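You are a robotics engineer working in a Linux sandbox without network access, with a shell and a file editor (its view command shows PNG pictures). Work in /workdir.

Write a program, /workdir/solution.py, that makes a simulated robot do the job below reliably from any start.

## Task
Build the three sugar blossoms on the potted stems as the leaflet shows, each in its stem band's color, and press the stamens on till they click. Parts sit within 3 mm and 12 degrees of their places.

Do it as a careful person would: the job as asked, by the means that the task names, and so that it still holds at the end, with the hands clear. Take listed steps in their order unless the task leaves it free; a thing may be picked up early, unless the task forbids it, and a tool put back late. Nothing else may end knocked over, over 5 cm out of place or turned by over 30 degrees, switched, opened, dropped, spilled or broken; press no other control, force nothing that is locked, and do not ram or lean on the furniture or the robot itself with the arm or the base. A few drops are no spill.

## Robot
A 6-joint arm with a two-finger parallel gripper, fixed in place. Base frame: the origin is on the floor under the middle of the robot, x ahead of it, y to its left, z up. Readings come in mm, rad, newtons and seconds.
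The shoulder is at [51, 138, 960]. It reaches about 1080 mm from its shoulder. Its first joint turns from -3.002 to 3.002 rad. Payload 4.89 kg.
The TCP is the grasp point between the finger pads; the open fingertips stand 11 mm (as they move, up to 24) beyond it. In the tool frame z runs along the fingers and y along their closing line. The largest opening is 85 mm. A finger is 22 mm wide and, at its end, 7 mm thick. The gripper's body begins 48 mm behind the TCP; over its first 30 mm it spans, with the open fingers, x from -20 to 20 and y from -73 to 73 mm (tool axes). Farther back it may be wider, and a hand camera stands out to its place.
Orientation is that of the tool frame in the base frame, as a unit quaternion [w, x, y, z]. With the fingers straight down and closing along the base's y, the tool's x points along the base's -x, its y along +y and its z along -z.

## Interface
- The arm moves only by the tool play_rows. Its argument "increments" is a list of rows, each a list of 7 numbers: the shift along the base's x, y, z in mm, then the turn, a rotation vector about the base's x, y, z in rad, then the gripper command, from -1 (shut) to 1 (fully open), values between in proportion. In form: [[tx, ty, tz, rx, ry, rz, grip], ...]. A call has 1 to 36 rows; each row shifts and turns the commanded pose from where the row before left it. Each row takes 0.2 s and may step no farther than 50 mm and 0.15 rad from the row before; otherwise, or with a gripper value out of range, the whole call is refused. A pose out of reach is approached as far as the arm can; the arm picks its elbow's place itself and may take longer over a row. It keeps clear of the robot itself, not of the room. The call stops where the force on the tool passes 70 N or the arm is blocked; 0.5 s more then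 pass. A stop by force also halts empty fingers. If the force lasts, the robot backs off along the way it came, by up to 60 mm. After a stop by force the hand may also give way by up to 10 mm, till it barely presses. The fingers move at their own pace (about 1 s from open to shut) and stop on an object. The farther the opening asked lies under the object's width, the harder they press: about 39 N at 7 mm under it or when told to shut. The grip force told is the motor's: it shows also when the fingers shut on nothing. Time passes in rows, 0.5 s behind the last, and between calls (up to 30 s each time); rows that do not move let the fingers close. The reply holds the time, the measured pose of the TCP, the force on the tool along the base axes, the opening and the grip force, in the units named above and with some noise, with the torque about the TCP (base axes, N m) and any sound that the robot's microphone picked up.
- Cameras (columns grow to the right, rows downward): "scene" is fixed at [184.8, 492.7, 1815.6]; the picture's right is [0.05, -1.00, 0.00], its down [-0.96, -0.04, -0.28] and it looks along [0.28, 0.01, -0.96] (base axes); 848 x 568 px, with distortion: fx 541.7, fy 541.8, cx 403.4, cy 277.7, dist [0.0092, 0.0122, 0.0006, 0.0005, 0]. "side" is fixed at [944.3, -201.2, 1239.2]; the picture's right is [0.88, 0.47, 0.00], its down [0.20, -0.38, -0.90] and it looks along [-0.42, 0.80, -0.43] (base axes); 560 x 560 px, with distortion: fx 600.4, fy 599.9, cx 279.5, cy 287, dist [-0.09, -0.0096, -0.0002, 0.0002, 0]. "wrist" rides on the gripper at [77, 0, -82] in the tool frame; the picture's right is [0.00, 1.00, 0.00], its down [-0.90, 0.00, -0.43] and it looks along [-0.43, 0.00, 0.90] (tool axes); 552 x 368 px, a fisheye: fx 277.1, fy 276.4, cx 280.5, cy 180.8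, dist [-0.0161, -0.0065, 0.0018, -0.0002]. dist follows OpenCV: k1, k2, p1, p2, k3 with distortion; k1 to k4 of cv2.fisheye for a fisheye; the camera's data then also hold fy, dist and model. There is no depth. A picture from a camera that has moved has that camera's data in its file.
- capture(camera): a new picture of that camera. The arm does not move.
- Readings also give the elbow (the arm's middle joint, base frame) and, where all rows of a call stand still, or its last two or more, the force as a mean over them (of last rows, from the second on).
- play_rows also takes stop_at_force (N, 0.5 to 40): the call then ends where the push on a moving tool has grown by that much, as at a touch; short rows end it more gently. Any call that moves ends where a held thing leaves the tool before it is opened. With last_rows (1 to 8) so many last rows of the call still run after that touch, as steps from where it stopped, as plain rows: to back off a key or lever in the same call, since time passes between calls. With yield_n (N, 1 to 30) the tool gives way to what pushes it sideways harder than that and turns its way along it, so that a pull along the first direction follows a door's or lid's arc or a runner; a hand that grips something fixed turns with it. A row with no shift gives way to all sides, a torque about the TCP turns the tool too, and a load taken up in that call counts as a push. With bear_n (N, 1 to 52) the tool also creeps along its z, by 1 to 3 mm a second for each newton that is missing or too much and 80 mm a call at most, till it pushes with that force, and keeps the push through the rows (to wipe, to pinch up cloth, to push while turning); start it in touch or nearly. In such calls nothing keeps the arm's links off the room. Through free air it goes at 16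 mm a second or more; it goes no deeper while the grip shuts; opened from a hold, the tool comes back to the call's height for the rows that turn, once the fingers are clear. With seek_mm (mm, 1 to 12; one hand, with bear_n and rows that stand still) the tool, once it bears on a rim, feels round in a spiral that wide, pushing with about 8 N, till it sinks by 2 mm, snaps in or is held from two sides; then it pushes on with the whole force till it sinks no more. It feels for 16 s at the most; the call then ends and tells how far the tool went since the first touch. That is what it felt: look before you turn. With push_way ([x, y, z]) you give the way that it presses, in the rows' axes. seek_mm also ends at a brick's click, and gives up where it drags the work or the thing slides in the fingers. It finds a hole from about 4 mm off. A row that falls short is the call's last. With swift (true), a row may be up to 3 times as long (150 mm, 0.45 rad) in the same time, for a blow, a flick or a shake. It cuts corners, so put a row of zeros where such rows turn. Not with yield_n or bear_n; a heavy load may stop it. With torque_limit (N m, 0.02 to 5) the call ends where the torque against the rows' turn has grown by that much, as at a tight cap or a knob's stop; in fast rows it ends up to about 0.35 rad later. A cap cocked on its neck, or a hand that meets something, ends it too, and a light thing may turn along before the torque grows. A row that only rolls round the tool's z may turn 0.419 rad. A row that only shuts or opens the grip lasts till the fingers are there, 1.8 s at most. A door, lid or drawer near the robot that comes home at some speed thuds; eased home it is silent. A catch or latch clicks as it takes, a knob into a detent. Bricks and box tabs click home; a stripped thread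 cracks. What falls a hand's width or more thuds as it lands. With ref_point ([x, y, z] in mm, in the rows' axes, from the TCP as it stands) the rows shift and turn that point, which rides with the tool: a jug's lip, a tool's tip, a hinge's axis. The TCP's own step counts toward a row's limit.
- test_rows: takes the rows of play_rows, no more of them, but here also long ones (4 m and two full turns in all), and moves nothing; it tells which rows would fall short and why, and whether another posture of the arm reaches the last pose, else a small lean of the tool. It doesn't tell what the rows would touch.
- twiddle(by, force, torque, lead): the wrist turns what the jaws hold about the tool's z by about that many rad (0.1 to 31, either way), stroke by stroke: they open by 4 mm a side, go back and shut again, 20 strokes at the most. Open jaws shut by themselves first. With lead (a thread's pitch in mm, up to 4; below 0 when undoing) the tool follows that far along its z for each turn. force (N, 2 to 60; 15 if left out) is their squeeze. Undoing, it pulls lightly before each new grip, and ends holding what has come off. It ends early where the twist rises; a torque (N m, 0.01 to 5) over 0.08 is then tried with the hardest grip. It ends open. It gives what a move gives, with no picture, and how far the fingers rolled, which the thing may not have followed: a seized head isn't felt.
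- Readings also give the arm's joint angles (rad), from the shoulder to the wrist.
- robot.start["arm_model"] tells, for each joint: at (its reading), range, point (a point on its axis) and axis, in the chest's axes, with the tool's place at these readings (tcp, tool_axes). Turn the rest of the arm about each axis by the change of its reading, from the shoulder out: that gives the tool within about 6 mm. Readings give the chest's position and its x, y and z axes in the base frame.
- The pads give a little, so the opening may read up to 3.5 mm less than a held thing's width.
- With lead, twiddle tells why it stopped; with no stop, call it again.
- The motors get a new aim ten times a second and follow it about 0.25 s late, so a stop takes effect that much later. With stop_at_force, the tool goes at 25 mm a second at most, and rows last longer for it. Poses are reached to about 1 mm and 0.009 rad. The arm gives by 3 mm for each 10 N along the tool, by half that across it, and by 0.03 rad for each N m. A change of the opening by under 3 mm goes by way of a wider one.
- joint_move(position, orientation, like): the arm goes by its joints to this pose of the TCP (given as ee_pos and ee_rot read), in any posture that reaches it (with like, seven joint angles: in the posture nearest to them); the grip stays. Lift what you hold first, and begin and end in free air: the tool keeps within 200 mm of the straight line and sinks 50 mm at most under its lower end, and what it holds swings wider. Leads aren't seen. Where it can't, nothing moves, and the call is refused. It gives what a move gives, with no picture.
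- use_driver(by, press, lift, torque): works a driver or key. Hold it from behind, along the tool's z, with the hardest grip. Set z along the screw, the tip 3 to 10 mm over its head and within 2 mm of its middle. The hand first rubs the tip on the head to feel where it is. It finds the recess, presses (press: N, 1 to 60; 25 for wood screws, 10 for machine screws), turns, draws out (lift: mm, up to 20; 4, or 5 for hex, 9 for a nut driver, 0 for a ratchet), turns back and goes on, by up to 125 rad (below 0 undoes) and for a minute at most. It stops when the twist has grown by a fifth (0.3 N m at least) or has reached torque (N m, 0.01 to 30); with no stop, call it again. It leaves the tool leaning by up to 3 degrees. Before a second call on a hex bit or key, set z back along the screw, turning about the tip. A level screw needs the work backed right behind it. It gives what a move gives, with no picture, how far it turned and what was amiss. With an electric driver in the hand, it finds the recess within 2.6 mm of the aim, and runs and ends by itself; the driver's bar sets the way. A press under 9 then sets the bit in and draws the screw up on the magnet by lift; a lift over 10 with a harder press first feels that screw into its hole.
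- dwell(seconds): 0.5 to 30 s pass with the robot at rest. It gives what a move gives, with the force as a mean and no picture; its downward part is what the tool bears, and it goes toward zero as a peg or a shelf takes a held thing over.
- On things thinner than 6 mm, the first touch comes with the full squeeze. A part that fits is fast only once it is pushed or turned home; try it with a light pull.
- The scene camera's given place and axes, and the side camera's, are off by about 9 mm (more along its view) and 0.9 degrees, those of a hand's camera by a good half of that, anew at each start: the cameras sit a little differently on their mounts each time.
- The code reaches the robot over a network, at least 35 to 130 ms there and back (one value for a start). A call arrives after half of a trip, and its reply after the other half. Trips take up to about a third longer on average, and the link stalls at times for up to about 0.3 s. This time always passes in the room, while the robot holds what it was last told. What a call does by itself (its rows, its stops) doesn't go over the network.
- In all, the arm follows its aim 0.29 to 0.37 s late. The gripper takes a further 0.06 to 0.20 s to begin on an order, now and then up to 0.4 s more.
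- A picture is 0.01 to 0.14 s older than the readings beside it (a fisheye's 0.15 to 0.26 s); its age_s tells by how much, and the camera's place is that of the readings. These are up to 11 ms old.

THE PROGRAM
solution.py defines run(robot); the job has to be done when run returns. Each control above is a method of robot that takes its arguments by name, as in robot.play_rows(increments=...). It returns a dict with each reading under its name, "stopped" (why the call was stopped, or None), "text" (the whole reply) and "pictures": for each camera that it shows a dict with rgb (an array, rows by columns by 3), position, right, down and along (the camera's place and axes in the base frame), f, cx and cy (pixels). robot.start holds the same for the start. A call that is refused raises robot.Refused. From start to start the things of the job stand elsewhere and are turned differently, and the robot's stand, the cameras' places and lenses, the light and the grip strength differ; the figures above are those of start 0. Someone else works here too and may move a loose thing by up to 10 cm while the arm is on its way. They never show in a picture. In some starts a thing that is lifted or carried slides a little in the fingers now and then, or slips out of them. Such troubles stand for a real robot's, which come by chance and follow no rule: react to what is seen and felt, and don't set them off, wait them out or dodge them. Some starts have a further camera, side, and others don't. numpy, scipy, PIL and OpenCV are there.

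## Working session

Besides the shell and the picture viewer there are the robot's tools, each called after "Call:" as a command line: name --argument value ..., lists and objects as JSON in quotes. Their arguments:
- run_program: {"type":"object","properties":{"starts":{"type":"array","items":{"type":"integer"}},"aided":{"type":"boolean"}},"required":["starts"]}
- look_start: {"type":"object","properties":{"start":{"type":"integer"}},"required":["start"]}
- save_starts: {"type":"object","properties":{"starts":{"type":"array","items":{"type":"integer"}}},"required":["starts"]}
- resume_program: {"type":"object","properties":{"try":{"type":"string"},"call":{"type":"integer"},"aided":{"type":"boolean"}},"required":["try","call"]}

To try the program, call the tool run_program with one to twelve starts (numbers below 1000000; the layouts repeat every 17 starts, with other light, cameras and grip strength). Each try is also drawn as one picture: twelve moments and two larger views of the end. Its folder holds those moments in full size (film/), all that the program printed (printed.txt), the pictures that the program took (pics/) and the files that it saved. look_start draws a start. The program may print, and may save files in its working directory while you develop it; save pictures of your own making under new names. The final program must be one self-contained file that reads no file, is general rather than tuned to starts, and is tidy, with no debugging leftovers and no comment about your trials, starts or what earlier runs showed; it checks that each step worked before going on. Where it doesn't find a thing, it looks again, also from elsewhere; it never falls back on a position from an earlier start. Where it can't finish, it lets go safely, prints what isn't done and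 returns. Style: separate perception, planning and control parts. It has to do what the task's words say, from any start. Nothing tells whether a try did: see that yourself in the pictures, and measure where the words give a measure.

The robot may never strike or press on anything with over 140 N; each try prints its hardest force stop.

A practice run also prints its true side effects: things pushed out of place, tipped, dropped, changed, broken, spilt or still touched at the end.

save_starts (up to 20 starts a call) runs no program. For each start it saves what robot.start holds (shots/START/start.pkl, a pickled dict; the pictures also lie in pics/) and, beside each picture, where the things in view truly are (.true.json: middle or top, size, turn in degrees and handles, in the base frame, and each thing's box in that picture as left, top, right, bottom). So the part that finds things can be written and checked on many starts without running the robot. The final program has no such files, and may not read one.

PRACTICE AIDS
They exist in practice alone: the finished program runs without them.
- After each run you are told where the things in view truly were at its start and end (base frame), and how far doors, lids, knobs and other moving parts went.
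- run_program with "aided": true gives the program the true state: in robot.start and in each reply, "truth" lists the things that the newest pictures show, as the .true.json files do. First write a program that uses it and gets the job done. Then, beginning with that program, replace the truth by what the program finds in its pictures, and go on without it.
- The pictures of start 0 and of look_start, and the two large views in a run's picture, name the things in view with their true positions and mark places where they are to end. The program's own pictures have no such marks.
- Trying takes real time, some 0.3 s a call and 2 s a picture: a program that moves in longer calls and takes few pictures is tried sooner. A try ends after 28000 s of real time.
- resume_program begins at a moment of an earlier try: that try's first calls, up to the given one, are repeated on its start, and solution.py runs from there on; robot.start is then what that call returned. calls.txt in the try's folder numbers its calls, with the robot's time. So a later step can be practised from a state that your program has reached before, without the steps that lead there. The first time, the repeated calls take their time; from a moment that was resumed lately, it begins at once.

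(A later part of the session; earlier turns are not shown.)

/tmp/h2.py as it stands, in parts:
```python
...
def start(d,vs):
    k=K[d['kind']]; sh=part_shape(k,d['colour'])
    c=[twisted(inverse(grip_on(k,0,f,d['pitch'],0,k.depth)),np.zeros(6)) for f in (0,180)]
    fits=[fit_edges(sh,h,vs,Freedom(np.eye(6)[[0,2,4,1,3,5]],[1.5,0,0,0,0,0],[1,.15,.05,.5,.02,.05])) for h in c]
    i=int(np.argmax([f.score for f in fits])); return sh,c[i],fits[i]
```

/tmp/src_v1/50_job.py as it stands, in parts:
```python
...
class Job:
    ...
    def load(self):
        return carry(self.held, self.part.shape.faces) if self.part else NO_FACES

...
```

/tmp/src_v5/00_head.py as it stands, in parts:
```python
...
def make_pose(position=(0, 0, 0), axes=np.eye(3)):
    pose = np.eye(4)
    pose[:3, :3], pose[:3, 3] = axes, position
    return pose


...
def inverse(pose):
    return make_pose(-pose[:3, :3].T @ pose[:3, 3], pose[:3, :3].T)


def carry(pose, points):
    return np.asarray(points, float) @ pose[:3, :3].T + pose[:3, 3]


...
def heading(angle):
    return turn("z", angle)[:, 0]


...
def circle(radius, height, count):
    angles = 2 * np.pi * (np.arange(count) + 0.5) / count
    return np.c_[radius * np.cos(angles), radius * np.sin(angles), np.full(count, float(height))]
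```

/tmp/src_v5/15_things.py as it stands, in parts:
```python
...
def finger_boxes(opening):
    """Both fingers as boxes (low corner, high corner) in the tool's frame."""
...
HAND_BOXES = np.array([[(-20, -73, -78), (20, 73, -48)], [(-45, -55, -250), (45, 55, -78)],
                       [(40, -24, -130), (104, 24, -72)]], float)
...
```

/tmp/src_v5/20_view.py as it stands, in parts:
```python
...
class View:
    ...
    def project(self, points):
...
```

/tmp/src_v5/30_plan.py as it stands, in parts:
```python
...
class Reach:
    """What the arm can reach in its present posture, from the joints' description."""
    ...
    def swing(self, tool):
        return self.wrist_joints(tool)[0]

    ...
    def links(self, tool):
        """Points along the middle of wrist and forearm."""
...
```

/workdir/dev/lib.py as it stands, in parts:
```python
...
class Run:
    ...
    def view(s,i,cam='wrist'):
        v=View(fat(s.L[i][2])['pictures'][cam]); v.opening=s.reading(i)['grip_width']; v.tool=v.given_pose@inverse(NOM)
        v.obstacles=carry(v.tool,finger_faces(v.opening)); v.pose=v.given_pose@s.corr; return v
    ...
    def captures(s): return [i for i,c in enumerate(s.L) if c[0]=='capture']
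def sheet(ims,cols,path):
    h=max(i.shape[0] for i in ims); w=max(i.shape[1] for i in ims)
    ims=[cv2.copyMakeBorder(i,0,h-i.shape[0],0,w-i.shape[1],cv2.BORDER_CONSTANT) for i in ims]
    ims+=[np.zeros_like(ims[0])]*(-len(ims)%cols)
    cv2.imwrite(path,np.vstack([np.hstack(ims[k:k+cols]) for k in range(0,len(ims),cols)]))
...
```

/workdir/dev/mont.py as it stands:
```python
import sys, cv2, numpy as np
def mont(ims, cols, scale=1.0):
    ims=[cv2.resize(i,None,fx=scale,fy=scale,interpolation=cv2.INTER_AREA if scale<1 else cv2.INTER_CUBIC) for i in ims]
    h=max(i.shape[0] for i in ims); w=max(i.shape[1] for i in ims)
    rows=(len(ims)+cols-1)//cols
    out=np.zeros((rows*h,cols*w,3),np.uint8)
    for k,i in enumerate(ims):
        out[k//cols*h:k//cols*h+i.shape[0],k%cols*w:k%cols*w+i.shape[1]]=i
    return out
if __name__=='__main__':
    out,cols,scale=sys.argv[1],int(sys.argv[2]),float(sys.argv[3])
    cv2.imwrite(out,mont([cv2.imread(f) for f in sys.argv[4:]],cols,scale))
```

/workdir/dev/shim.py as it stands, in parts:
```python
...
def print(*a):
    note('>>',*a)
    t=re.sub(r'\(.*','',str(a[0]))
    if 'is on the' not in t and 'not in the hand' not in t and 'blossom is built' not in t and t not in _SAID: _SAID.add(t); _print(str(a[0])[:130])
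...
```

```bash
cd /workdir; grep -n "fell short" runs/022_start15/notes.txt | head -3; N=$(grep -n "fell short" runs/022_start15/notes.txt | head -1 | cut -d: -f1); sed -n "$((N-22)),$((N+14))p" runs/022_start15/notes.txt | grep -v candidate | cut -c1-330; cat dev/calls.py
```

```text
354:660 t1513 >> Trying again: a move was hindered (it fell short).
356:661 t1514 >> Trying again: a move was hindered (it fell short).
358:662 t1515 >> Trying again: a move was hindered (it fell short).
618 t1382 >> Left for now: the fingers cannot get at the white large ring.
618 t1382 grip cost 0.00
618 t1382 pick pink large ring True yaw 60.92 pitch 0.00 rel 0.00 54.90 66.90
621 t1397 confirm board of petals edge 0.36 263.37 colour 0.66 1.00 [343.01 791.63 750.37] -47.03
621 t1397 confirm pot edge 0.44 678.19 colour 0.80 0.77 [566.28 649.49 749.96] 19.18
623 t1400 part pink large ring edge 0.03 230.65 colour -0.01 1.00 moved [ 1.51 -1.33 -0.04] 27.60 [0.02 0.03 0.03 0.03 0.02 0.02]
623 t1400 >> Trying again: the pink large ring is not where it was.
632 t1417 confirm pot edge 0.39 1933.55 colour 0.76 0.90 [566.24 649.54 750.04] 19.36
632 t1417 confirm board of petals edge 0.49 631.17 colour 0.90 1.00 [343.25 791.8  750.33] -47.11
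643 t1455 loose pink large ring cover 0.83 edge 0.38 [405.45 758.08 772.19] 165.86 [(170, 0.63), (170, 0.62), (10, 0.53), (20, 0.43), (10, 0.28)]
643 t1455 grip cost inf
643 t1455 pinch cost 2.46 4051
643 t1455 pick pink large ring False yaw 6.87 pitch 30.00 rel 135.86 57.54 66.40
649 t1481 gripped 57.70 13.40 [0.02 0.08 0.37] [-0.2   0.15 -0.04]
653 t1487 confirm pot edge 0.39 466.57 colour 0.71 0.52 [566.53 650.13 750.  ] 19.21
653 t1487 laying cost 2.40
653 t1487 lay pink large ring yaw -195.00 pitch -66.00 tilt 69.51 [482.48 525.71 778.1 ]
655 t1495 !! play_rows ["out of reach, approached as far as the arm can: row 28 (row 28: the arm would meet the robot's body; short by 2.0 mm and 0.07 rad)"] [485.3, 530.4, 1056.6] 57.30
660 t1513 !! play_rows ["out of reach, approached as far as the arm can: row 2 (row 2: the arm would meet the robot's body; short by 19.0 mm and 0.0 rad)"] [484.1, 529.1, 861.5] 69.10
660 t1513 >> Trying again: a move was hindered (it fell short).
661 t1514 !! play_rows ["out of reach, approached as far as the arm can: row 2 (row 2: the arm would meet the robot's body; short by 27.0 mm and 0.0 rad)"] [483.9, 529.6, 893.5] 69.10
661 t1514 >> Trying again: a move was hindered (it fell short).
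662 t1515 !! play_rows ["out of reach, approached as far as the arm can: row 1 (row 1: the arm would meet the robot's body; short by 30.0 mm and 0.0 rad)"] [483.8, 529.7, 893.4] 69.10
662 t1515 >> Trying again: a move was hindered (it fell short).
663 t1516 !! play_rows ["out of reach, approached as far as the arm can: row 1 (row 1: the arm would meet the robot's body; short by 31.0 mm and 0.0 rad)"] [483.8, 529.7, 893.4] 69.10
663 t1516 >> Trying again: a move was hindered (it fell short).
664 t1517 !! play_rows ["out of reach, approached as far as the arm can: row 1 (row 1: the arm would meet the robot's body; short by 30.0 mm and 0.0 rad)"] [483.9, 529.7, 893.4] 69.10
664 t1517 >> Trying again: a move was hindered (it fell short).
665 t1518 !! play_rows ["out of reach, approached as far as the arm can: row 1 (row 1: the arm would meet the robot's body; short by 30.0 mm and 0.0 rad)"] [483.8, 529.7, 893.4] 69.10
665 t1518 >> Trying again: a move was hindered (it fell short).
666 t1519 !! play_rows ["out of reach, approached as far as the arm can: row 1 (row 1: the arm would meet the robot's body; short by 29.0 mm and 0.0 rad)"] [483.8, 529.7, 894.6] 69.10
666 t1519 >> Trying again: a move was hindered (it fell short).
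667 t1520 !! play_rows ["out of reach, approached as far as the arm can: row 2 (row 2: the arm would meet the robot's body; short by 21.0 mm and 0.0 rad)"] [484.8, 529.9, 933.6] 69.10
667 t1520 >> Trying again: a move was hindered (it fell short).
import pickle,sys,numpy as np
L=pickle.load(open(f'/workdir/runs/{sys.argv[1]}/log.pkl','rb'))
for rng in sys.argv[2:]:
  a,b=map(int,rng.split('-'))
  for i in range(a,b+1):
    n,k,r=L[i]
    if n=='capture': continue
    rows=np.array(k['increments']); print(i,len(rows),rows[:,:3].sum(0).round(),'%.2f'%np.linalg.norm(rows[:,3:6],axis=1).sum(),'->',r['ee_pos'],np.degrees(r['joint angles'])[[0,1,3,4,5,6]].round(),r['wrist_force'],r['grip_width'],(r['stopped'] or '')[:60],[l[:160] for l in r['text'].split('\n') if 'out of reach' in l] or '')
  print()
```

```bash
cd /workdir; python dev/calls.py 022_start15 652-672 700-702 | cut -c1-260; grep -l "would meet" runs/*/notes.txt; grep -h "out of reach" runs/01[3-9]*/notes.txt runs/022*/notes.txt | sed 's/.*(row [0-9]*: //; s/; short.*//' | sort | uniq -c; python - <<'EOF'
import pickle
s=pickle.load(open('/workdir/shots/15/start.pkl','rb')); print(s['arm_model']); print(s['chest position'])
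EOF
```

```text
652 11 [ 118. -164.    9.] 0.88 -> [519.2, 593.6, 1018.4] [ 41.  31.  70. 110.  88. -11.] [0.1, 0.3, 0.3] 57.7  
654 2 [ 0.  0. 39.] 0.00 -> [518.5, 593.5, 1056.6] [ 41.  30.  66. 105.  88. -11.] [-0.2, -0.3, 0.3] 57.7  
655 29 [-36. -68.   0.] 2.40 -> [485.3, 530.4, 1056.6] [  58.   28.   91.  136.  150. -111.] [-0.1, 0.2, -0.6] 57.3  ["out of reach, approached as far as the arm can: row 28 (row 28: the arm would meet the robot's body; short by 2.0 mm and 0.07 rad)"]
656 35 [   0.    0. -263.] 0.00 -> [485.0, 530.2, 793.3] [  58.   53.   95.  165.  150. -111.] [0.0, -0.3, -0.4] 57.3  
657 8 [  0.   0. -14.] 0.00 -> [484.8, 530.0, 779.4] [  58.   55.   95.  167.  150. -111.] [-0.2, 0.8, -0.2] 57.3  
658 3 [0. 0. 0.] 0.00 -> [484.8, 530.0, 779.5] [  58.   55.   95.  167.  150. -111.] [0.0, -0.3, -0.2] 69.1  
659 4 [ 0.  0. 30.] 0.00 -> [484.9, 530.3, 809.6] [  58.   51.   96.  164.  150. -111.] [-0.6, -0.6, 0.3] 69.1  
660 7 [  0.   0. 247.] 0.00 -> [484.1, 529.1, 861.5] [  58.   45.   97.  160.  150. -111.] [0.5, 0.0, -0.4] 69.1  ["out of reach, approached as far as the arm can: row 2 (row 2: the arm would meet the robot's body; short by 19.0 mm and 0.0 rad)"]
661 6 [  0.   0. 182.] 0.00 -> [483.9, 529.6, 893.5] [  58.   42.   97.  156.  150. -111.] [-0.3, 0.2, -0.5] 69.1  ["out of reach, approached as far as the arm can: row 2 (row 2: the arm would meet the robot's body; short by 27.0 mm and 0.0 rad)"]
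662 5 [  0.   0. 150.] 0.00 -> [483.8, 529.7, 893.4] [  58.   42.   97.  156.  150. -111.] [-0.1, -0.2, 0.5] 69.1  ["out of reach, approached as far as the arm can: row 1 (row 1: the arm would meet the robot's body; short by 30.0 mm and 0.0 rad)"]
663 5 [  0.   0. 150.] 0.00 -> [483.8, 529.7, 893.4] [  58.   42.   97.  156.  150. -111.] [-0.5, -0.8, 0.4] 69.1  ["out of reach, approached as far as the arm can: row 1 (row 1: the arm would meet the robot's body; short by 31.0 mm and 0.0 rad)"]
664 5 [  0.   0. 150.] 0.00 -> [483.9, 529.7, 893.4] [  58.   42.   97.  156.  150. -111.] [0.2, -0.4, -0.4] 69.1  ["out of reach, approached as far as the arm can: row 1 (row 1: the arm would meet the robot's body; short by 30.0 mm and 0.0 rad)"]
665 5 [  0.   0. 150.] 0.00 -> [483.8, 529.7, 893.4] [  58.   42.   97.  156.  150. -111.] [1.3, -0.3, 0.0] 69.1  ["out of reach, approached as far as the arm can: row 1 (row 1: the arm would meet the robot's body; short by 30.0 mm and 0.0 rad)"]
666 5 [  0.   0. 150.] 0.00 -> [483.8, 529.7, 894.6] [  58.   42.   97.  156.  150. -111.] [0.4, -0.6, 0.2] 69.1  ["out of reach, approached as far as the arm can: row 1 (row 1: the arm would meet the robot's body; short by 29.0 mm and 0.0 rad)"]
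667 5 [  0.   0. 149.] 0.00 -> [484.8, 529.9, 933.6] [  58.   38.   96.  151.  150. -111.] [-0.6, -0.9, 0.0] 69.1  ["out of reach, approached as far as the arm can: row 2 (row 2: the arm would meet the robot's body; short by 21.0 mm and 0.0 rad)"]
668 4 [  0.   0. 110.] 0.00 -> [484.8, 529.9, 933.5] [  58.   38.   96.  151.  150. -111.] [-0.2, 0.1, -0.4] 69.1  ["out of reach, approached as far as the arm can: row 1 (row 1: the arm would meet the robot's body; short by 28.0 mm and 0.0 rad)"]
669 4 [  0.   0. 110.] 0.00 -> [484.8, 529.9, 933.5] [  58.   38.   96.  151.  150. -111.] [-0.8, 0.4, 0.4] 69.1  ["out of reach, approached as far as the arm can: row 1 (row 1: the arm would meet the robot's body; short by 27.0 mm and 0.0 rad)"]
670 4 [  0.   0. 110.] 0.00 -> [484.8, 529.9, 933.5] [  58.   38.   96.  151.  150. -111.] [-0.8, -0.1, -0.3] 69.1  ["out of reach, approached as far as the arm can: row 1 (row 1: the arm would meet the robot's body; short by 28.0 mm and 0.0 rad)"]
671 4 [  0.   0. 110.] 0.00 -> [484.8, 529.9, 933.5] [  58.   38.   96.  151.  150. -111.] [0.5, 0.5, -0.6] 69.1  ["out of reach, approached as far as the arm can: row 1 (row 1: the arm would meet the robot's body; short by 28.0 mm and 0.0 rad)"]
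672 4 [  0.   0. 110.] 0.00 -> [484.8, 529.9, 933.5] [  58.   38.   96.  151.  150. -111.] [-1.2, 0.0, 0.2] 69.1  ["out of reach, approached as far as the arm can: row 1 (row 1: the arm would meet the robot's body; short by 27.0 mm and 0.0 rad)"]

700 4 [  0.   0. 110.] 0.00 -> [484.8, 529.9, 933.5] [  58.   38.   96.  151.  150. -111.] [0.6, -0.3, 0.5] 69.1  ["out of reach, approached as far as the arm can: row 1 (row 1: the arm would meet the robot's body; short by 27.0 mm and 0.0 rad)"]
701 4 [  0.   0. 110.] 0.00 -> [484.8, 529.9, 933.5] [  58.   38.   96.  151.  150. -111.] [0.9, -0.3, 0.0] 69.1  ["out of reach, approached as far as the arm can: row 1 (row 1: the arm would meet the robot's body; short by 28.0 mm and 0.0 rad)"]
702 4 [  0.   0. 110.] 0.00 -> [484.8, 529.9, 933.5] [  58.   38.   96.  151.  150. -111.] [-0.1, 0.0, 0.4] 69.1  ["out of reach, approached as far as the arm can: row 1 (row 1: the arm would meet the robot's body; short by 28.0 mm and 0.0 rad)"]

runs/022_start15/notes.txt
      2 joint 3 at its end (1 is at the shoulder)
     91 the arm would meet the robot's body
{'at': [1.34809, 0.25569, 0.0, 1.49714, 1.75283, 1.5708, 1.34809], 'range': [[-2.96706, 2.96706], [-1.65806, 1.95477], [0.0, 0.0], [0.03491, 2.86234], [-1.15192, 4.76475], [-2.96706, 2.96706], [-3.05433, 3.05433]], 'point': [[60.0, 0.0, 0.0], [-74.6, 30.5, 0.0], [-74.6, 30.5, 0.0], [76.9, 106.4, 411.2], [162.0, 482.4, 340.2], [38.2, 510.5, 340.2], [60.2, 608.0, 240.2]], 'axis': [[0.0, 0.0, 1.0], [-0.9753, 0.2208, 0.0], [0.0, 0.0, 0.0], [-0.9753, 0.2208, 0.0], [0.9753, -0.2208, 0.0], [-0.2208, -0.9753, 0.0], [0.0, 0.0, -1.0]], 'slides': [False, False, False, False, False, False, False], 'tcp': [60.2, 608.0, 98.2], 'tool_axes': [[-1.0, -0.0001, 0.0], [-0.0001, 1.0, 0.0], [0.0, 0.0, -1.0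]]}
[0.1, 0.0, 959.9]
```

View /workdir/runs/022_start15/film.png

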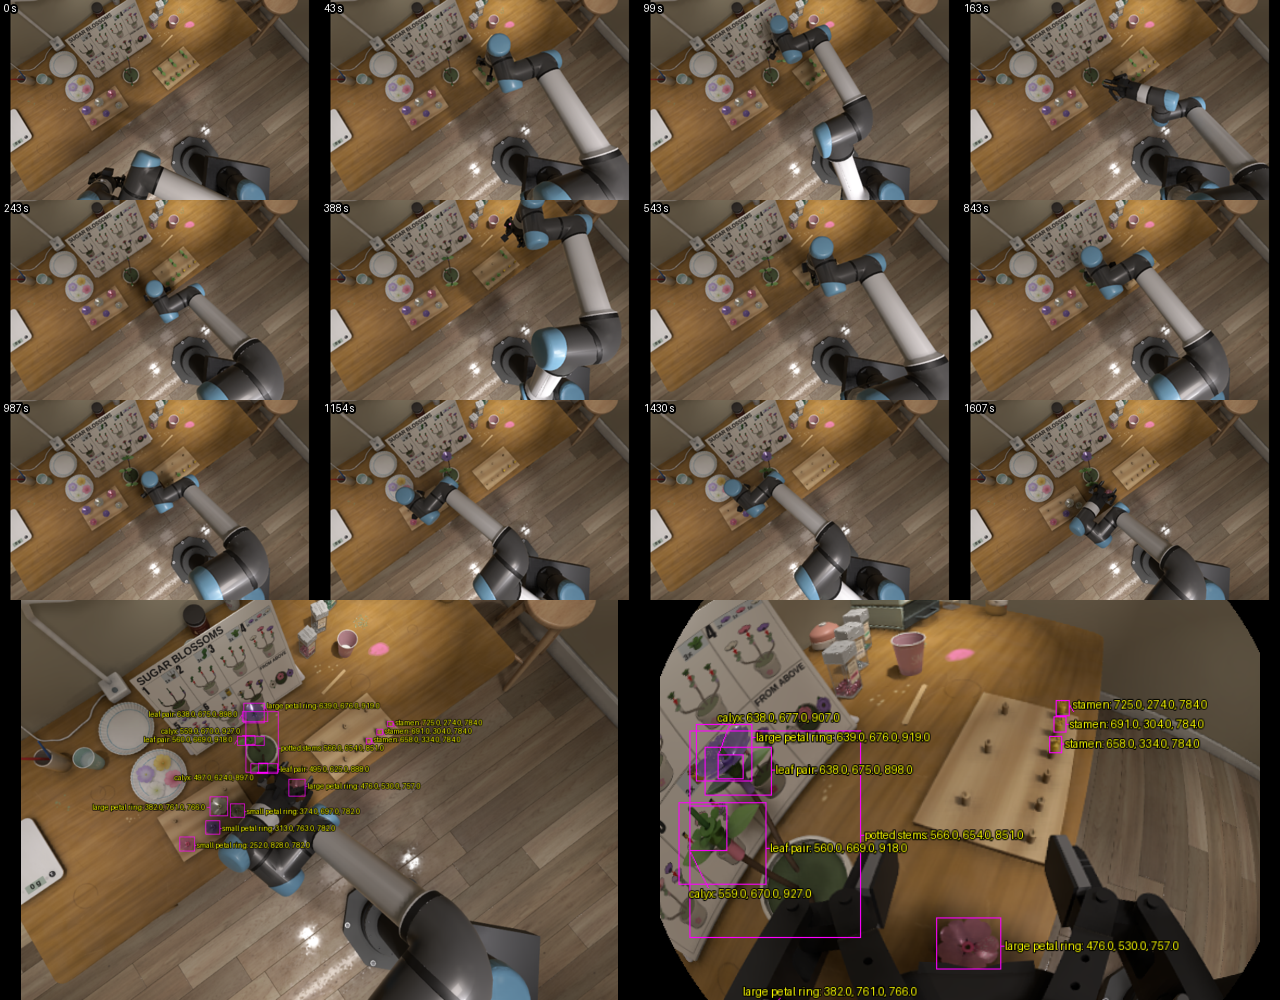

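```bash
cd /workdir; cat > /tmp/a.py <<'EOF'
exec(open('/workdir/dev/lib.py').read())
def selfgap(Re,tool):
    L=Re.links(tool); fore=np.linspace(L[0],L[6],30)
    local=carry(inverse(tool),fore)[:,None]; b=np.r_[HAND_BOXES,finger_boxes(60)]
    out=np.linalg.norm(np.maximum(np.maximum(b[:,0]-local,local-b[:,1]),0),axis=-1)
    return out.min(axis=0).round()
def pose(r):
    w,x,y,z=r['ee_rot']; return make_pose(r['ee_pos'],Rotation.from_quat([x,y,z,w]).as_matrix())
R=Run('022_start15'); Re=Reach(R.L[0][2])
for i in (654,655,656,657,659,660,661,667): print(i,selfgap(Re,pose(R.L[i][2])), pose(R.L[i][2])[:3,2]@heading(Re.swing(pose(R.L[i][2]))+90))
for run in sorted(glob.glob('/workdir/runs/0[12]*/log.pkl')):
    name=run.split('/')[-2]
    if name[:3] not in('016','019','022','015'): continue
    R=Run(name); Re=Reach(R.L[0][2]); g=[(selfgap(Re,pose(r)).min(),i,np.degrees(r['joint angles'])[[4,5,6]].round()) for i,(n,k,r) in enumerate(R.L) if n=='play_rows']
    j=np.array([x[2] for x in g]); print(name,min(g,key=lambda x:x[0]),j[:,1].min(),j[:,1].max())
EOF
python /tmp/a.py
```

```text
654 [201.  97. 148. 291. 283. 235. 264. 253. 205.] 0.03241453997098852
655 [ 66.  62.  94. 134. 121.  75. 182. 177. 139.] -0.8660441201110872
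656 [ 66.  62.  94. 134. 121.  75. 182. 177. 139.] -0.8660775503987339
657 [ 66.  62.  94. 134. 121.  75. 182. 177. 139.] -0.8660917084986834
659 [ 66.  62.  94. 134. 121.  75. 182. 177. 139.] -0.8658816386905468
660 [ 66.  62.  94. 134. 121.  75. 182. 177. 139.] -0.8660939790459997
661 [ 66.  62.  94. 134. 121.  75. 182. 177. 139.] -0.8662776875535462
667 [ 66.  62.  94. 134. 121.  75. 182. 177. 139.] -0.8666119710415979
015_start102 (np.float64(96.0), 245, array([81., 90., -2.])) 69.0 107.0
015_start103 (np.float64(96.0), 25, array([102.,  90.,  75.])) 69.0 107.0
015_start104 (np.float64(96.0), 205, array([119.,  89.,  -4.])) 69.0 107.0
015_start105 (np.float64(96.0), 25, array([100.,  90.,  77.])) 69.0 107.0
015_start106 (np.float64(94.0), 90, array([113., 108.,  64.])) 69.0 108.0
015_start107 (np.float64(96.0), 25, array([  73.,   78., -104.])) 69.0 107.0
015_start108 (np.float64(94.0), 54, array([ 83., 102.,  82.])) 69.0 107.0
015_start109 (np.float64(96.0), 25, array([  94.,   84., -104.])) 69.0 107.0
016_start1 (np.float64(96.0), 25, array([103.,  90.,  75.])) 68.0 107.0
016_start10 (np.float64(80.0), 143, array([128., 125.,  71.])) 34.0 125.0
016_start12 (np.float64(90.0), 678, array([ 93., 112.,  68.])) 45.0 112.0
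016_start13 (np.float64(83.0), 243, array([ 95., 124.,  67.])) 54.0 124.0
016_start15 (np.float64(80.0), 738, array([126., 125.,  71.])) 64.0 125.0
016_start2 (np.float64(22.0), 310, array([ 74., 145., -56.])) 44.0 145.0
016_start5 (np.float64(96.0), 7, array([58., 92., -7.])) 69.0 107.0
016_start6 (np.float64(38.0), 380, array([ 57., 134., -59.])) 43.0 143.0
019_start1 (np.float64(91.0), 420, array([113., 112.,  66.])) 26.0 112.0
019_start10 (np.float64(56.0), 255, array([ 94., 125., -67.])) 53.0 125.0
019_start2 (np.float64(21.0), 988, array([ 90., 145., -55.])) 28.0 150.0
019_start5 (np.float64(25.0), 872, array([ 85., 146., -59.])) 39.0 146.0
022_start11 (np.float64(28.0), 352, array([ 82., 146., -61.])) 26.0 147.0
022_start12 (np.float64(92.0), 632, array([109., 112.,  65.])) 45.0 112.0
022_start13 (np.float64(45.0), 724, array([ 68., 133., -68.])) 33.0 134.0
022_start15 (np.float64(62.0), 655, array([ 136.,  150., -111.])) 39.0 151.0
022_start3 (np.float64(38.0), 510, array([ 24., 127., -26.])) 30.0 147.0
022_start4 (np.float64(77.0), 343, array([ 174.,  139., -139.])) 32.0 139.0
022_start7 (np.float64(51.0), 384, array([ 46., 127., -43.])) 58.0 144.0
022_start8 (np.float64(68.0), 858, array([ 85., 119., -60.])) 22.0 125.0
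```

```bash
cd /workdir; for r in runs/022*; do echo == $r; grep -E "DRAGGED|STOP" $r/notes.txt; done; cat dev/story.py
```

```text
== runs/022_start11
228 t535 DRAGGED green leaf pair pitch 0 tilt 180->180 along 26 of 36, total 26
1161 t2574 DRAGGED purple small ring pitch 30 tilt 1->0 along 34 of 36, total 34
1261 t2789 DRAGGED white small ring pitch 30 tilt 180->180 along 35 of 36, total 35
== runs/022_start12
358 t718 DRAGGED green calyx pitch -45 tilt 179->180 along 33 of 36, total 33
1029 t2099 DRAGGED yellow stamen pitch 0 tilt 0->90 along 40 of 36, total 43
== runs/022_start13
748 t1532 DRAGGED white small ring pitch -45 tilt 165->166 along 4 of 36, total 4
879 t1864 DRAGGED pink small ring pitch 0 tilt 180->180 along 30 of 36, total 30
1259 t2875 DRAGGED yellow stamen pitch 30 tilt 0->0 along 36 of 36, total 36
== runs/022_start15
748 t1606 STOP Traceback (most recent call last):
== runs/022_start3
90 t213 DRAGGED green leaf pair pitch 30 tilt 1->1 along 33 of 36, total 33
246 t516 DRAGGED green calyx pitch 30 tilt 179->179 along 23 of 36, total 23
678 t1717 DRAGGED green calyx pitch 30 tilt 0->0 along 34 of 36, total 34
944 t2193 DRAGGED purple small ring pitch 0 tilt 17->3 along 6 of 36, total 6
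1078 t2459 DRAGGED pink small ring pitch -60 tilt 4->3 along 33 of 36, total 33
== runs/022_start4
798 t1679 DRAGGED yellow stamen pitch 30 tilt 90->90 along 6 of 36, total 7
== runs/022_start7
332 t755 DRAGGED green calyx pitch -60 tilt 180->180 along 32 of 36, total 32
== runs/022_start8
154 t324 DRAGGED green leaf pair pitch 0 tilt 179->179 along 29 of 36, total 29
501 t1085 DRAGGED green calyx pitch 30 tilt 61->63 along 11 of 36, total 11
950 t2032 DRAGGED pink large ring pitch 15 tilt 15->9 along 4 of 36, total 4
import sys,re
# one line for each recovery in a run
for name in sys.argv[1:]:
    print('==',name); line=None
    for l in open(f'/workdir/runs/{name}/notes.txt'):
        m=re.match(r'(\d+) t\d+ (\S+) ?(.*)',l)
        if not m: continue
        n,k,r=m.groups(); s=None
        if k=='>>' and 'is on the' in r:
            if line: print(line+' OK@'+n)
            line=None; continue
        if k=='INJECT': s='DROP '+re.sub(r' \d+ \d+$','',r)
        elif k=='>>' and 'not in the hand' not in r and 'is built' not in r and 'Not done' not in r: s='<'+re.sub(r'^Trying again: |the |\(stopped in row \d+|; the commanded.*','',r)[:60]+'>'
        elif line is None: continue
        elif k=='loose':
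            q=re.match(r'.*cover (\S+) edge (\S+) \[(.*?)\] (\S+)',r)
            if float(q[2])>0.09: s='fit(%s,%s z%.0f t%.0f)'%(q[2][1:],q[1][1:],float(q[3].split()[2])-750,float(q[4]))
        elif k=='pick':
            q=r.split(); s=('grip' if 'True' in r else 'pinch')+'(p%.0f w%.0f)'%(float(q[q.index('pitch')+1]),float(q[-2]))
        elif k=='gripped': s='=%.0f'%float(r.split()[0])
        elif k=='lay': q=r.split(); s='lay(p%.0f t%.0f)'%(float(q[q.index('pitch')+1]),float(q[q.index('tilt')+1]))
        if s: line=(line or n)+' '+s
        if s and 'Left for' in s: print(line); line=None
    if line: print(line)
```

```bash
cd /workdir; python dev/story.py 022_start3 022_start8 022_start11 022_start13 022_start7 022_start4 022_start12 | cut -c1-1500
```

```text
== 022_start3
35 DROP green leaf pair fit(.54,.71 z14 t1) fit(.58,.73 z14 t1) grip(p6 w74) =74 OK@119
190 DROP green calyx fit(.35,.50 z17 t179) fit(.36,.48 z17 t179) pinch(p20 w14) =0 <fingers missed green calyx.> fit(.34,.57 z17 t179) pinch(p20 w14) =0 <fingers missed green calyx.> fit(.31,.54 z17 t179) pinch(p10 w14) =13 lay(p-54 t115) fit(.47,.61 z8 t179) pinch(p20 w14) =0 <fingers missed green calyx.> fit(.44,.61 z7 t179) pinch(p-40 w14) =13 lay(p30 t110) fit(.53,.73 z8 t179) pinch(p20 w14) =0 <fingers missed green calyx.> fit(.52,.71 z8 t179) pinch(p20 w14) =13 lay(p-54 t106) fit(.45,.58 z7 t179) pinch(p-50 w14) =0 <fingers missed green calyx.> fit(.48,.62 z7 t179) pinch(p-60 w14) =13 lay(p30 t89) fit(.27,.49 z10 t52) pinch(p-20 w26) =26 lay(p-66 t6) fit(.42,.74 z7 t1) grip(p1 w26) =26 OK@611
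623 DROP green calyx fit(.53,.81 z8 t0) fit(.44,.67 z7 t0) grip(p0 w26) =26 OK@710
755 DROP purple large ring fit(.48,.87 z32 t1) grip(p5 w55) =55 OK@814
889 DROP purple small ring fit(.48,.79 z19 t17) fit(.51,.89 z18 t3) grip(p-2 w40) =40 OK@977
1021 DROP pink small ring fit(.39,.79 z18 t4) fit(.42,.76 z17 t3) grip(p-3 w40) =40 OK@1109
1198 DROP yellow stamen fit(.49,.87 z20 t180) pinch(p-50 w12) =8 fit(.41,.89 z20 t180) pinch(p-50 w12) =0 <fingers missed yellow stamen.> fit(.34,.84 z18 t90) pinch(p-0 w13) <fingers met something beside yellow stamen.> fit(.34,.85 z17 t90) pinch(p-10 w13) <fingers met something beside yellow stamen.> fit(.36,.85 z17 t90) pinch(p30 w21) =21 lay(p-18 t68) fit(.46,.81 z9 t90) pinch(p30 w12) =12 lay(p-60 t0) <a move was hindered : held thing left tool> fit(.42,.72 z77 t0) <yellow stamen had to be drawn into open.> fit(.38,.68 z76 t0) <yellow stamen had to be drawn into open.> fit(.45,.79 z73 t90) <yellow stamen had to be drawn into open.> fit(.20,0.03 z51 t90) fit(.42,.72 z73 t90) <yellow stamen had to be drawn into open.> fit(.48,.71 z74 t90) <yellow stamen had to be drawn into open.> fit(.22,.01 z51 t90) <Left for now: fingers cannot get at yellow stamen.>
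1640 <yellow stamen had to be drawn into open.> fit(.45,.75 z75 t90) pinch(p-60 w18) =2 <fingers missed yellow stamen.> fit(.43,.68 z73 t90) <yellow stamen had to be drawn into open.> fit(.48,.76 z74 t90) pinch(p-60 w18) =2 <fingers missed yellow stamen.> fit(.37,.55 z74 t90) pinch(p-60 w18) =18
== 022_start8
99 DROP green leaf pair fit(.44,.82 z11 t179) fit(.43,.76 z12 t179) pinch(p30 w11) =11 lay(p-78 t72) fit(.46,.76 z3 t3) grip(p3 w74) =74 OK@223
236 DROP green calyx fit(.11,0.10 z128 t86) fit(.10,.24 z173 t110) <Left for now: green calyx was not found.>
446 DROP green calyx fit(.21,.38 z17 t61) fit(.27,.64 z17 t63) pinch(p20 w27) =28 lay(p-42 t1) fit(.42,.76 z6 t0) grip(p0 w26) =26 OK@568
578 DROP green calyx fit(.36,.78 z31 t0) grip(p-0 w26) =26 OK@637
817 <Left for now: green calyx was not found.>
828 DROP white large ring fit(.34,.86 z20 t31) grip(p-31 w55) =55 OK@884
895 DROP pink large ring fit(.38,.85 z7 t15) fit(.42,.86 z7 t9) grip(p-5 w55) =55 OK@980
1024 DROP pink small ring fit(.39,.83 z32 t1) grip(p-1 w40) =41 OK@1083
1126 DROP yellow stamen fit(.55,.90 z17 t0) grip(p0 w13) =12 OK@1186
== 022_start11
37 DROP green leaf pair fit(.58,.64 z3 t1) pinch(p-10 w21) =20 lay(p-6 t5) fit(.65,.77 z3 t1) grip(p-5 w74) =74 OK@131
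173 DROP green leaf pair fit(.56,.80 z11 t180) fit(.54,.71 z11 t180) pinch(p30 w11) =12 lay(p-78 t72) fit(.60,.84 z3 t3) grip(p3 w74) =74 OK@300
310 DROP green calyx fit(.51,.75 z15 t179) pinch(p20 w14) =14 lay(p-60 t99) fit(.26,.51 z8 t60) pinch(p0 w27) =27 lay(p-60 t0) fit(.54,.75 z6 t1) grip(p1 w26) =26 OK@463
506 DROP green calyx fit(.36,.69 z17 t60) grip(p-23 w26) =26 <a move was hindered : held thing left tool> fit(.12,.11 z139 t86) <Left for now: green calyx was not found.>
984 <Left for now: green calyx was not found.>
1028 DROP white large ring fit(.56,.95 z17 t11) grip(p-5 w55) =55 OK@1094
1106 DROP purple small ring fit(.43,.69 z16 t1) fit(.49,.75 z16 t0) grip(p-0 w40) =40 OK@1195
1206 DROP white small ring fit(.52,.75 z6 t180) fit(.58,.52 z6 t180) pinch(p20 w11) =0 <fingers missed white small ring.> fit(.35,.48 z6 t180) pinch(p30 w41) =40 lay(p-72 t78) fit(.55,.70 z7 t1) grip(p1 w40) =40 OK@1366
1378 DROP yellow stamen fit(.54,.70 z15 t90) pinch(p10 w11) =12 lay(p-66 t14) fit(.35,.87 z9 t0) grip(p0 w13) =12 OK@1477
1490 DROP yellow stamen fit(.55,.84 z17 t0) grip(p0 w13) =13 OK@1550
== 022_start13
33 DROP green leaf pair fit(.57,.74 z29 t1) grip(p1 w74) =74 OK@91
102 DROP green leaf pair fit(.60,.84 z13 t0) grip(p6 w73) =73 OK@157
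197 DROP green calyx fit(.35,.51 z11 t158) pinch(p-50 w14) =14 lay(p18 t90) fit(.19,.38 z10 t64) pinch(p-0 w27) =28 lay(p30 t34) fit(.46,.73 z7 t1) grip(p1 w26) =26 OK@332
342 DROP green calyx fit(.44,.72 z32 t1) grip(p13 w26) =26 OK@399
439 DROP purple large ring fit(.47,.72 z33 t0) grip(p18 w55) =55 <purple large ring met spindle's tip.> OK@517
527 DROP white large ring fit(.48,.89 z16 t0) grip(p12 w55) =54 OK@584
626 DROP purple small ring fit(.51,.92 z40 t4) grip(p-2 w40) =40 OK@683
692 DROP white small ring fit(.52,.85 z14 t165) fit(.52,.81 z13 t166) pinch(p30 w43) =42 lay(p-66 t70) fit(.46,.71 z8 t1) grip(p13 w40) =40 OK@811
824 DROP pink small ring fit(.41,.76 z8 t180) fit(.36,.74 z8 t180) pinch(p20 w11) =0 <fingers missed pink small ring.> fit(.38,.76 z8 t180) pinch(p20 w10) =0 <fingers missed pink small ring.> fit(.39,.77 z8 t180) pinch(p20 w10) =0 <fingers missed pink small ring.> fit(.39,.77 z7 t180) pinch(p20 w11) =0 <fingers missed pink small ring.> fit(.37,.77 z8 t180) pinch(p20 w11) =0 <fingers missed pink small ring.> fit(.32,.75 z8 t179) pinch(p20 w10) =0 <fingers missed pink small ring.> fit(.35,.66 z8 t180) pinch(p20 w10) =4 <fingers missed pink small ring.> fit(.35,.73 z8 t180) pinch(p30 w40) =39 fit(.37,.62 z8 t180) pinch(p20 w11) =10 lay(p-72 t88) fit(.40,.66 z8 t1) grip(p1 w40) =40 OK@1192
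1204 DROP yellow stamen fit(.52,.93 z19 t0) fit(.57,.89 z20 t0) grip(p0 w13) =12 OK@1292
1304 DROP yellow stamen fit(.18,.13 z33 t90) pinch(p-40 w12) =0 <fingers missed yellow stamen.> fit(.16,.07 z32 t90) fit(.11,.09 z3 t90) fit(.12,0.33 z20 t0) fit(.13,0.31 z20 t0) <Left for now: yellow stamen was not found.>
1580 DROP yellow stamen fit(.41,.72 z7 t90) pinch(p30 w11) =13 lay(p-60 t0) fit(.34,.82 z10 t0) grip(p6 w13) =13 OK@1679
1773 <Left for now: fingers cannot get at yellow stamen.>
== 022_start7
66 DROP green leaf pair fit(.56,.91 z12 t0) grip(p-0 w74) =74 OK@122
134 DROP green leaf pair fit(.52,.70 z12 t180) pinch(p30 w11) =12 lay(p-66 t84) fit(.55,.66 z3 t1) grip(p-5 w74) =60 fit(.58,.65 z3 t1) grip(p11 w74) =74 OK@262
275 DROP green calyx fit(.41,.62 z6 t180) fit(.47,.57 z6 t180) pinch(p20 w14) =13 lay(p-42 t118) fit(.45,.59 z6 t179) pinch(p20 w14) =13 lay(p-48 t111) fit(.47,.58 z6 t180) pinch(p20 w14) =14 lay(p-48 t112) fit(.46,.55 z6 t180) pinch(p20 w14) =14 lay(p-48 t111) fit(.43,.57 z6 t180) pinch(p20 w14) =14 lay(p-48 t112) fit(.46,.64 z6 t180) pinch(p30 w14) =14 lay(p-48 t102) fit(.24,.39 z8 t61) pinch(p-20 w27) =28 lay(p-60 t21) fit(.49,.73 z6 t1) grip(p7 w26) =26 <green calyx met spindle's tip.> <green calyx cannot be put on as it is held.> lay(p6 t2) fit(.52,.81 z6 t1) grip(p7 w26) =26 OK@699
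712 DROP green calyx fit(.21,.36 z18 t65) grip(p-27 w26) =27 OK@771
782 DROP green calyx fit(.36,.68 z31 t0) grip(p-0 w26) =26 OK@852
864 DROP purple large ring fit(.48,.60 z31 t1) grip(p19 w55) =54 OK@915
928 DROP white large ring fit(.42,.92 z32 t0) grip(p6 w55) =55 OK@989
1163 DROP yellow stamen fit(.44,.92 z35 t0) grip(p0 w13) =12 OK@1228
1241 DROP yellow stamen fit(.37,.85 z15 t90) pinch(p30 w11) =12 lay(p-60 t0) fit(.52,.87 z8 t0) grip(p12 w13) =13 OK@1343
== 022_start4
90 DROP green leaf pair fit(.53,.72 z12 t1) grip(p1 w74) =74 OK@146
186 DROP green calyx fit(.43,.69 z15 t179) pinch(p20 w14) =14 lay(p-54 t106) fit(.42,.61 z6 t179) pinch(p20 w14) =13 lay(p-54 t105) fit(.41,.61 z6 t180) pinch(p30 w14) =13 lay(p-48 t102) fit(.18,.25 z9 t65) pinch(p0 w27) =28 lay(p-60 t5) fit(.44,.82 z6 t2) grip(p2 w26) =26 OK@399
470 DROP white large ring fit(.48,.90 z32 t1) grip(p0 w55) =54 OK@528
606 DROP white small ring fit(.26,.40 z11 t167) pinch(p30 w41) =40 lay(p-72 t66) fit(.38,.65 z7 t1) grip(p1 w40) =41 OK@705
743 DROP yellow stamen fit(.47,.76 z6 t90) fit(.44,.78 z6 t90) pinch(p30 w12) =12 lay(p-60 t0) fit(.32,.88 z9 t0) grip(p0 w13) =13 OK@867
879 DROP yellow stamen fit(.49,.96 z34 t0) grip(p0 w13) =12 OK@944
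956 DROP yellow stamen fit(.57,.91 z18 t0) grip(p0 w13) =12 OK@1018
== 022_start12
128 DROP green calyx fit(.48,.76 z31 t0) grip(p-0 w26) =26 OK@185
196 DROP green calyx fit(.30,.55 z18 t60) pinch(p30 w27) =27 lay(p-30 t0) fit(.53,.77 z6 t1) grip(p13 w26) =26 OK@292
303 DROP green calyx fit(.48,.78 z15 t179) fit(.51,.74 z15 t180) pinch(p30 w14) =14 lay(p-54 t96) fit(.30,.56 z9 t65) pinch(p0 w27) =27 lay(p-60 t12) fit(.54,.77 z6 t1) grip(p1 w26) =26 OK@461
473 DROP purple large ring fit(.58,.82 z16 t0) grip(p-0 w55) =55 OK@533
544 DROP white large ring fit(.33,.78 z27 t50) grip(p-25 w55) =55 OK@601
614 DROP pink large ring fit(.20,.58 z2 t97) fit(.52,.86 z7 t0) grip(p12 w55) =55 OK@680
690 DROP purple small ring fit(.57,.93 z32 t1) grip(p-1 w40) =40 OK@749
761 DROP white small ring fit(.63,.86 z16 t0) grip(p12 w40) =40 OK@820
833 DROP pink small ring fit(.47,.81 z17 t12) grip(p-11 w40) =40 OK@891
974 DROP yellow stamen fit(.55,.92 z18 t0) fit(.43,.84 z6 t90) pinch(p30 w12) =12 lay(p-60 t0) fit(.33,.92 z9 t0) grip(p0 w13) =13 OK@1098
```

```bash
cd /workdir; awk '$1>=535 && $1<=640' runs/022_start11/notes.txt | cut -c1-180 | head -70; cat > /tmp/a.py <<'EOF'
exec(open('/workdir/dev/lib.py').read())
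def br(R,i,mark):
    v=R.view(i); im=v.rgb
    im=(np.clip(im/np.percentile(im,99.5),0,1)**0.7*255).astype(np.uint8)[:,:,::-1].copy()
    cv2.putText(im,str(i),(5,20),0,0.7,(0,255,255),2)
    p=v.project(np.array(mark,float)); cv2.circle(im,(int(p[0]),int(p[1])),22,(0,0,255),1); return im
R=Run('022_start11'); c=[i for i in R.captures() if 545<i<600]; print(c)
R2=Run('022_start13'); c2=[i for i in R2.captures() if 1305<i<1345]; print(c2)
sheet([br(R,i,(555,383,756)) for i in c[:6]]+[br(R2,i,(687,760,759)) for i in c2[2:8]],3,'/tmp/s.png')
EOF
python /tmp/a.py
```

```text
542 t1297 gripped 26.20 13.50 [-0.11 -0.08  1.63] [ 0.34  0.81 -0.16]
543 t1297 held green calyx True edge 0.21 [0.21] [-0.32 -0.09 -0.03 -0.97  1.25 -0.53]
548 t1307 !! play_rows ['stopped in row 4: the held thing left the tool; the commanded pose is now the measured one'] [588.6, 588.0, 1007.0] 34.70
548 t1307 >> Trying again: a move was hindered (stopped in row 4: the held thing left the tool; the commanded pose is now the measured one).
549 t1309 >> Trying again: the green calyx is not in the hand.
551 t1311 confirm pot edge 0.42 728.02 colour 0.88 0.72 [561.31 579.07 750.1 ] -89.40
551 t1311 part green calyx edge 0.11 107.07 colour 0.34 1.00 moved [2.7  2.03 0.08] -5.93 [0.11 0.1  0.09 0.1  0.08 0.11]
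553 t1313 confirm pot edge 0.40 1455.55 colour 0.85 0.83 [561.12 579.07 750.1 ] -89.39
553 t1313 part green calyx edge 0.08 215.56 colour 0.24 1.00 moved [ 1.57 -2.51 -0.05] 28.78 [0.06 0.08 0.08 0.08 0.08 0.08]
561 t1328 confirm pot edge 0.38 1797.32 colour 0.75 0.91 [561.22 579.44 750.09] -89.40
561 t1328 confirm board of greens edge 0.41 68.35 colour 0.58 1.00 [719.63 349.46 749.84] -45.11
561 t1328 candidate green calyx 0.56 [542.38 554.67 874.16] 0.50 0.38
561 t1328 candidate green calyx 0.34 [538.91 603.87 788.  ] 0.46 0.47
561 t1328 candidate green calyx 0.30 [533.52 576.92 833.96] 0.51 0.50
561 t1328 candidate green calyx 0.28 [578.77 631.77 756.  ] 0.35 0.43
561 t1328 candidate green calyx 0.27 [594.15 559.68 825.03] 0.44 0.47
561 t1328 candidate green calyx 0.24 [594.43 532.87 865.23] 0.34 0.20
561 t1328 candidate green calyx 0.19 [564.21 532.56 896.49] 0.25 0.16
561 t1328 candidate green calyx 0.15 [542.9  639.74 756.  ] 0.26 0.23
561 t1328 candidate green calyx 0.14 [568.71 514.73 950.09] 0.12 0.10
561 t1328 candidate green calyx 0.14 [525.81 487.47 945.63] 0.15 0.07
561 t1328 candidate green calyx 0.12 [594.39 537.34 936.69] 0.14 0.08
561 t1328 candidate green calyx 0.12 [611.94 510.71 869.69] 0.12 0.08
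561 t1328 candidate green calyx 0.12 [566.81 659.66 756.  ] 0.14 0.14
561 t1328 candidate green calyx 0.12 [520.52 581.25 909.89] 0.10 0.17
561 t1328 candidate green calyx 0.12 [546.88 575.97 764.  ] 0.28 0.42
561 t1328 candidate green calyx 0.11 [516.57 545.46 865.23] 0.14 0.20
561 t1328 candidate green calyx 0.11 [521.21 514.23 900.96] 0.10 0.06
561 t1328 candidate green calyx 0.10 [612.26 479.44 896.49] 0.10 0.05
561 t1328 candidate green calyx 0.09 [626.59 615.82 756.  ] 0.19 0.25
561 t1328 candidate green calyx 0.08 [634.56 571.99 756.  ] 0.21 0.21
561 t1328 candidate green calyx 0.08 [515.   611.84 756.  ] 0.11 0.17
561 t1328 candidate green calyx 0.08 [758.1  388.67 780.  ] 0.06 0.05
561 t1328 candidate green calyx 0.08 [797.95 300.99 780.  ] 0.06 0.06
561 t1328 candidate green calyx 0.07 [606.66 396.64 780.  ] 0.05 0.04
561 t1328 candidate green calyx 0.07 [589.46 595.37 820.56] 0.36 0.45
561 t1328 candidate green calyx 0.07 [594.15 559.68 896.49] 0.07 0.18
561 t1328 candidate green calyx 0.07 [825.85 328.89 780.  ] 0.06 0.06
561 t1328 candidate green calyx 0.07 [590.53 492.61 865.23] 0.08 0.09
561 t1328 candidate green calyx 0.07 [598.98 510.58 950.09] 0.06 0.07
561 t1328 candidate green calyx 0.07 [555.01 586.08 927.76] 0.07 0.06
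561 t1328 candidate green calyx 0.06 [638.54 364.75 780.  ] 0.05 0.04
561 t1328 candidate green calyx 0.06 [734.19 364.75 780.  ] 0.05 0.05
561 t1328 candidate green calyx 0.06 [674.41 332.87 780.  ] 0.05 0.04
561 t1328 candidate green calyx 0.06 [524.04 657.25 820.56] 0.08 0.06
561 t1328 candidate green calyx 0.06 [563.83 568.3  842.89] 0.36 0.50
561 t1328 candidate green calyx 0.06 [670.43 428.52 780.  ] 0.04 0.05
561 t1328 candidate green calyx 0.06 [825.85 300.99 764.  ] 0.06 0.05
572 t1351 loose green calyx cover 0.65 edge 0.06 [579.41 548.42 846.13] 54.80 [(50, 0.11), (150, 0.1), (40, 0.09), (90, 0.09), (150, 0.09)]
582 t1368 loose green calyx cover 0.29 edge 0.08 [540.99 502.91 934.53] 65.71 [(70, 0.17), (50, 0.16), (120, 0.15), (50, 0.15), (110, 0.15)]
593 t1393 loose green calyx cover -0.01 edge 0.04 [608.03 495.45 913.42] 108.54 [(110, 0.04), (120, 0.03), (60, 0.02), (70, 0.02), (40, 0.02)]
602 t1412 confirm board of greens edge 0.43 109.37 colour 0.61 1.00 [719.2  349.84 749.85] -45.03
602 t1412 candidate green calyx 0.28 [599.17 492.7  887.56] 0.23 0.07
602 t1412 candidate green calyx 0.10 [577.76 474.61 883.09] 0.10 0.08
602 t1412 candidate green calyx 0.10 [611.89 515.18 860.76] 0.10 0.05
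602 t1412 candidate green calyx 0.08 [796.98 301.23 779.55] 0.06 0.06
602 t1412 candidate green calyx 0.08 [816.81 321.05 779.55] 0.06 0.06
602 t1412 candidate green calyx 0.08 [757.33 388.47 779.55] 0.06 0.05
602 t1412 candidate green calyx 0.07 [693.88 451.92 779.55] 0.05 0.05
602 t1412 candidate green calyx 0.07 [737.5  368.64 779.55] 0.05 0.06
602 t1412 candidate green calyx 0.07 [638.36 364.68 779.55] 0.05 0.05
613 t1435 loose green calyx cover 0.11 edge 0.12 [592.75 504.59 888.71] 85.90 [(100, 0.15), (90, 0.15), (10, 0.14), (110, 0.13), (130, 0.12)]
625 t1464 loose green calyx cover 0.27 edge 0.07 [602.24 516.99 874.46] 116.93 [(120, 0.13), (110, 0.11), (60, 0.1), (60, 0.09), (50, 0.09)]
634 t1483 candidate green calyx 0.08 [799.   303.16 779.55] 0.06 0.06
634 t1483 candidate green calyx 0.08 [818.82 323.16 779.55] 0.06 0.06
634 t1483 candidate green calyx 0.08 [759.34 391.16 779.55] 0.06 0.05
634 t1483 candidate green calyx 0.08 [695.89 455.16 779.55] 0.05 0.05
634 t1483 candidate green calyx 0.08 [1032.96  391.16  755.55] 0.07 0.04
634 t1483 candidate green calyx 0.07 [640.37 367.16 787.55] 0.05 0.04
634 t1483 candidate green calyx 0.07 [672.1  331.16 779.55] 0.05 0.05
[547, 551, 553, 555, 557, 559, 561, 564, 568, 572, 576, 579, 582, 585, 589, 593, 596, 598]
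[1306, 1308, 1311, 1313, 1315, 1317, 1319, 1321, 1324, 1328, 1332, 1336, 1340, 1343]
```

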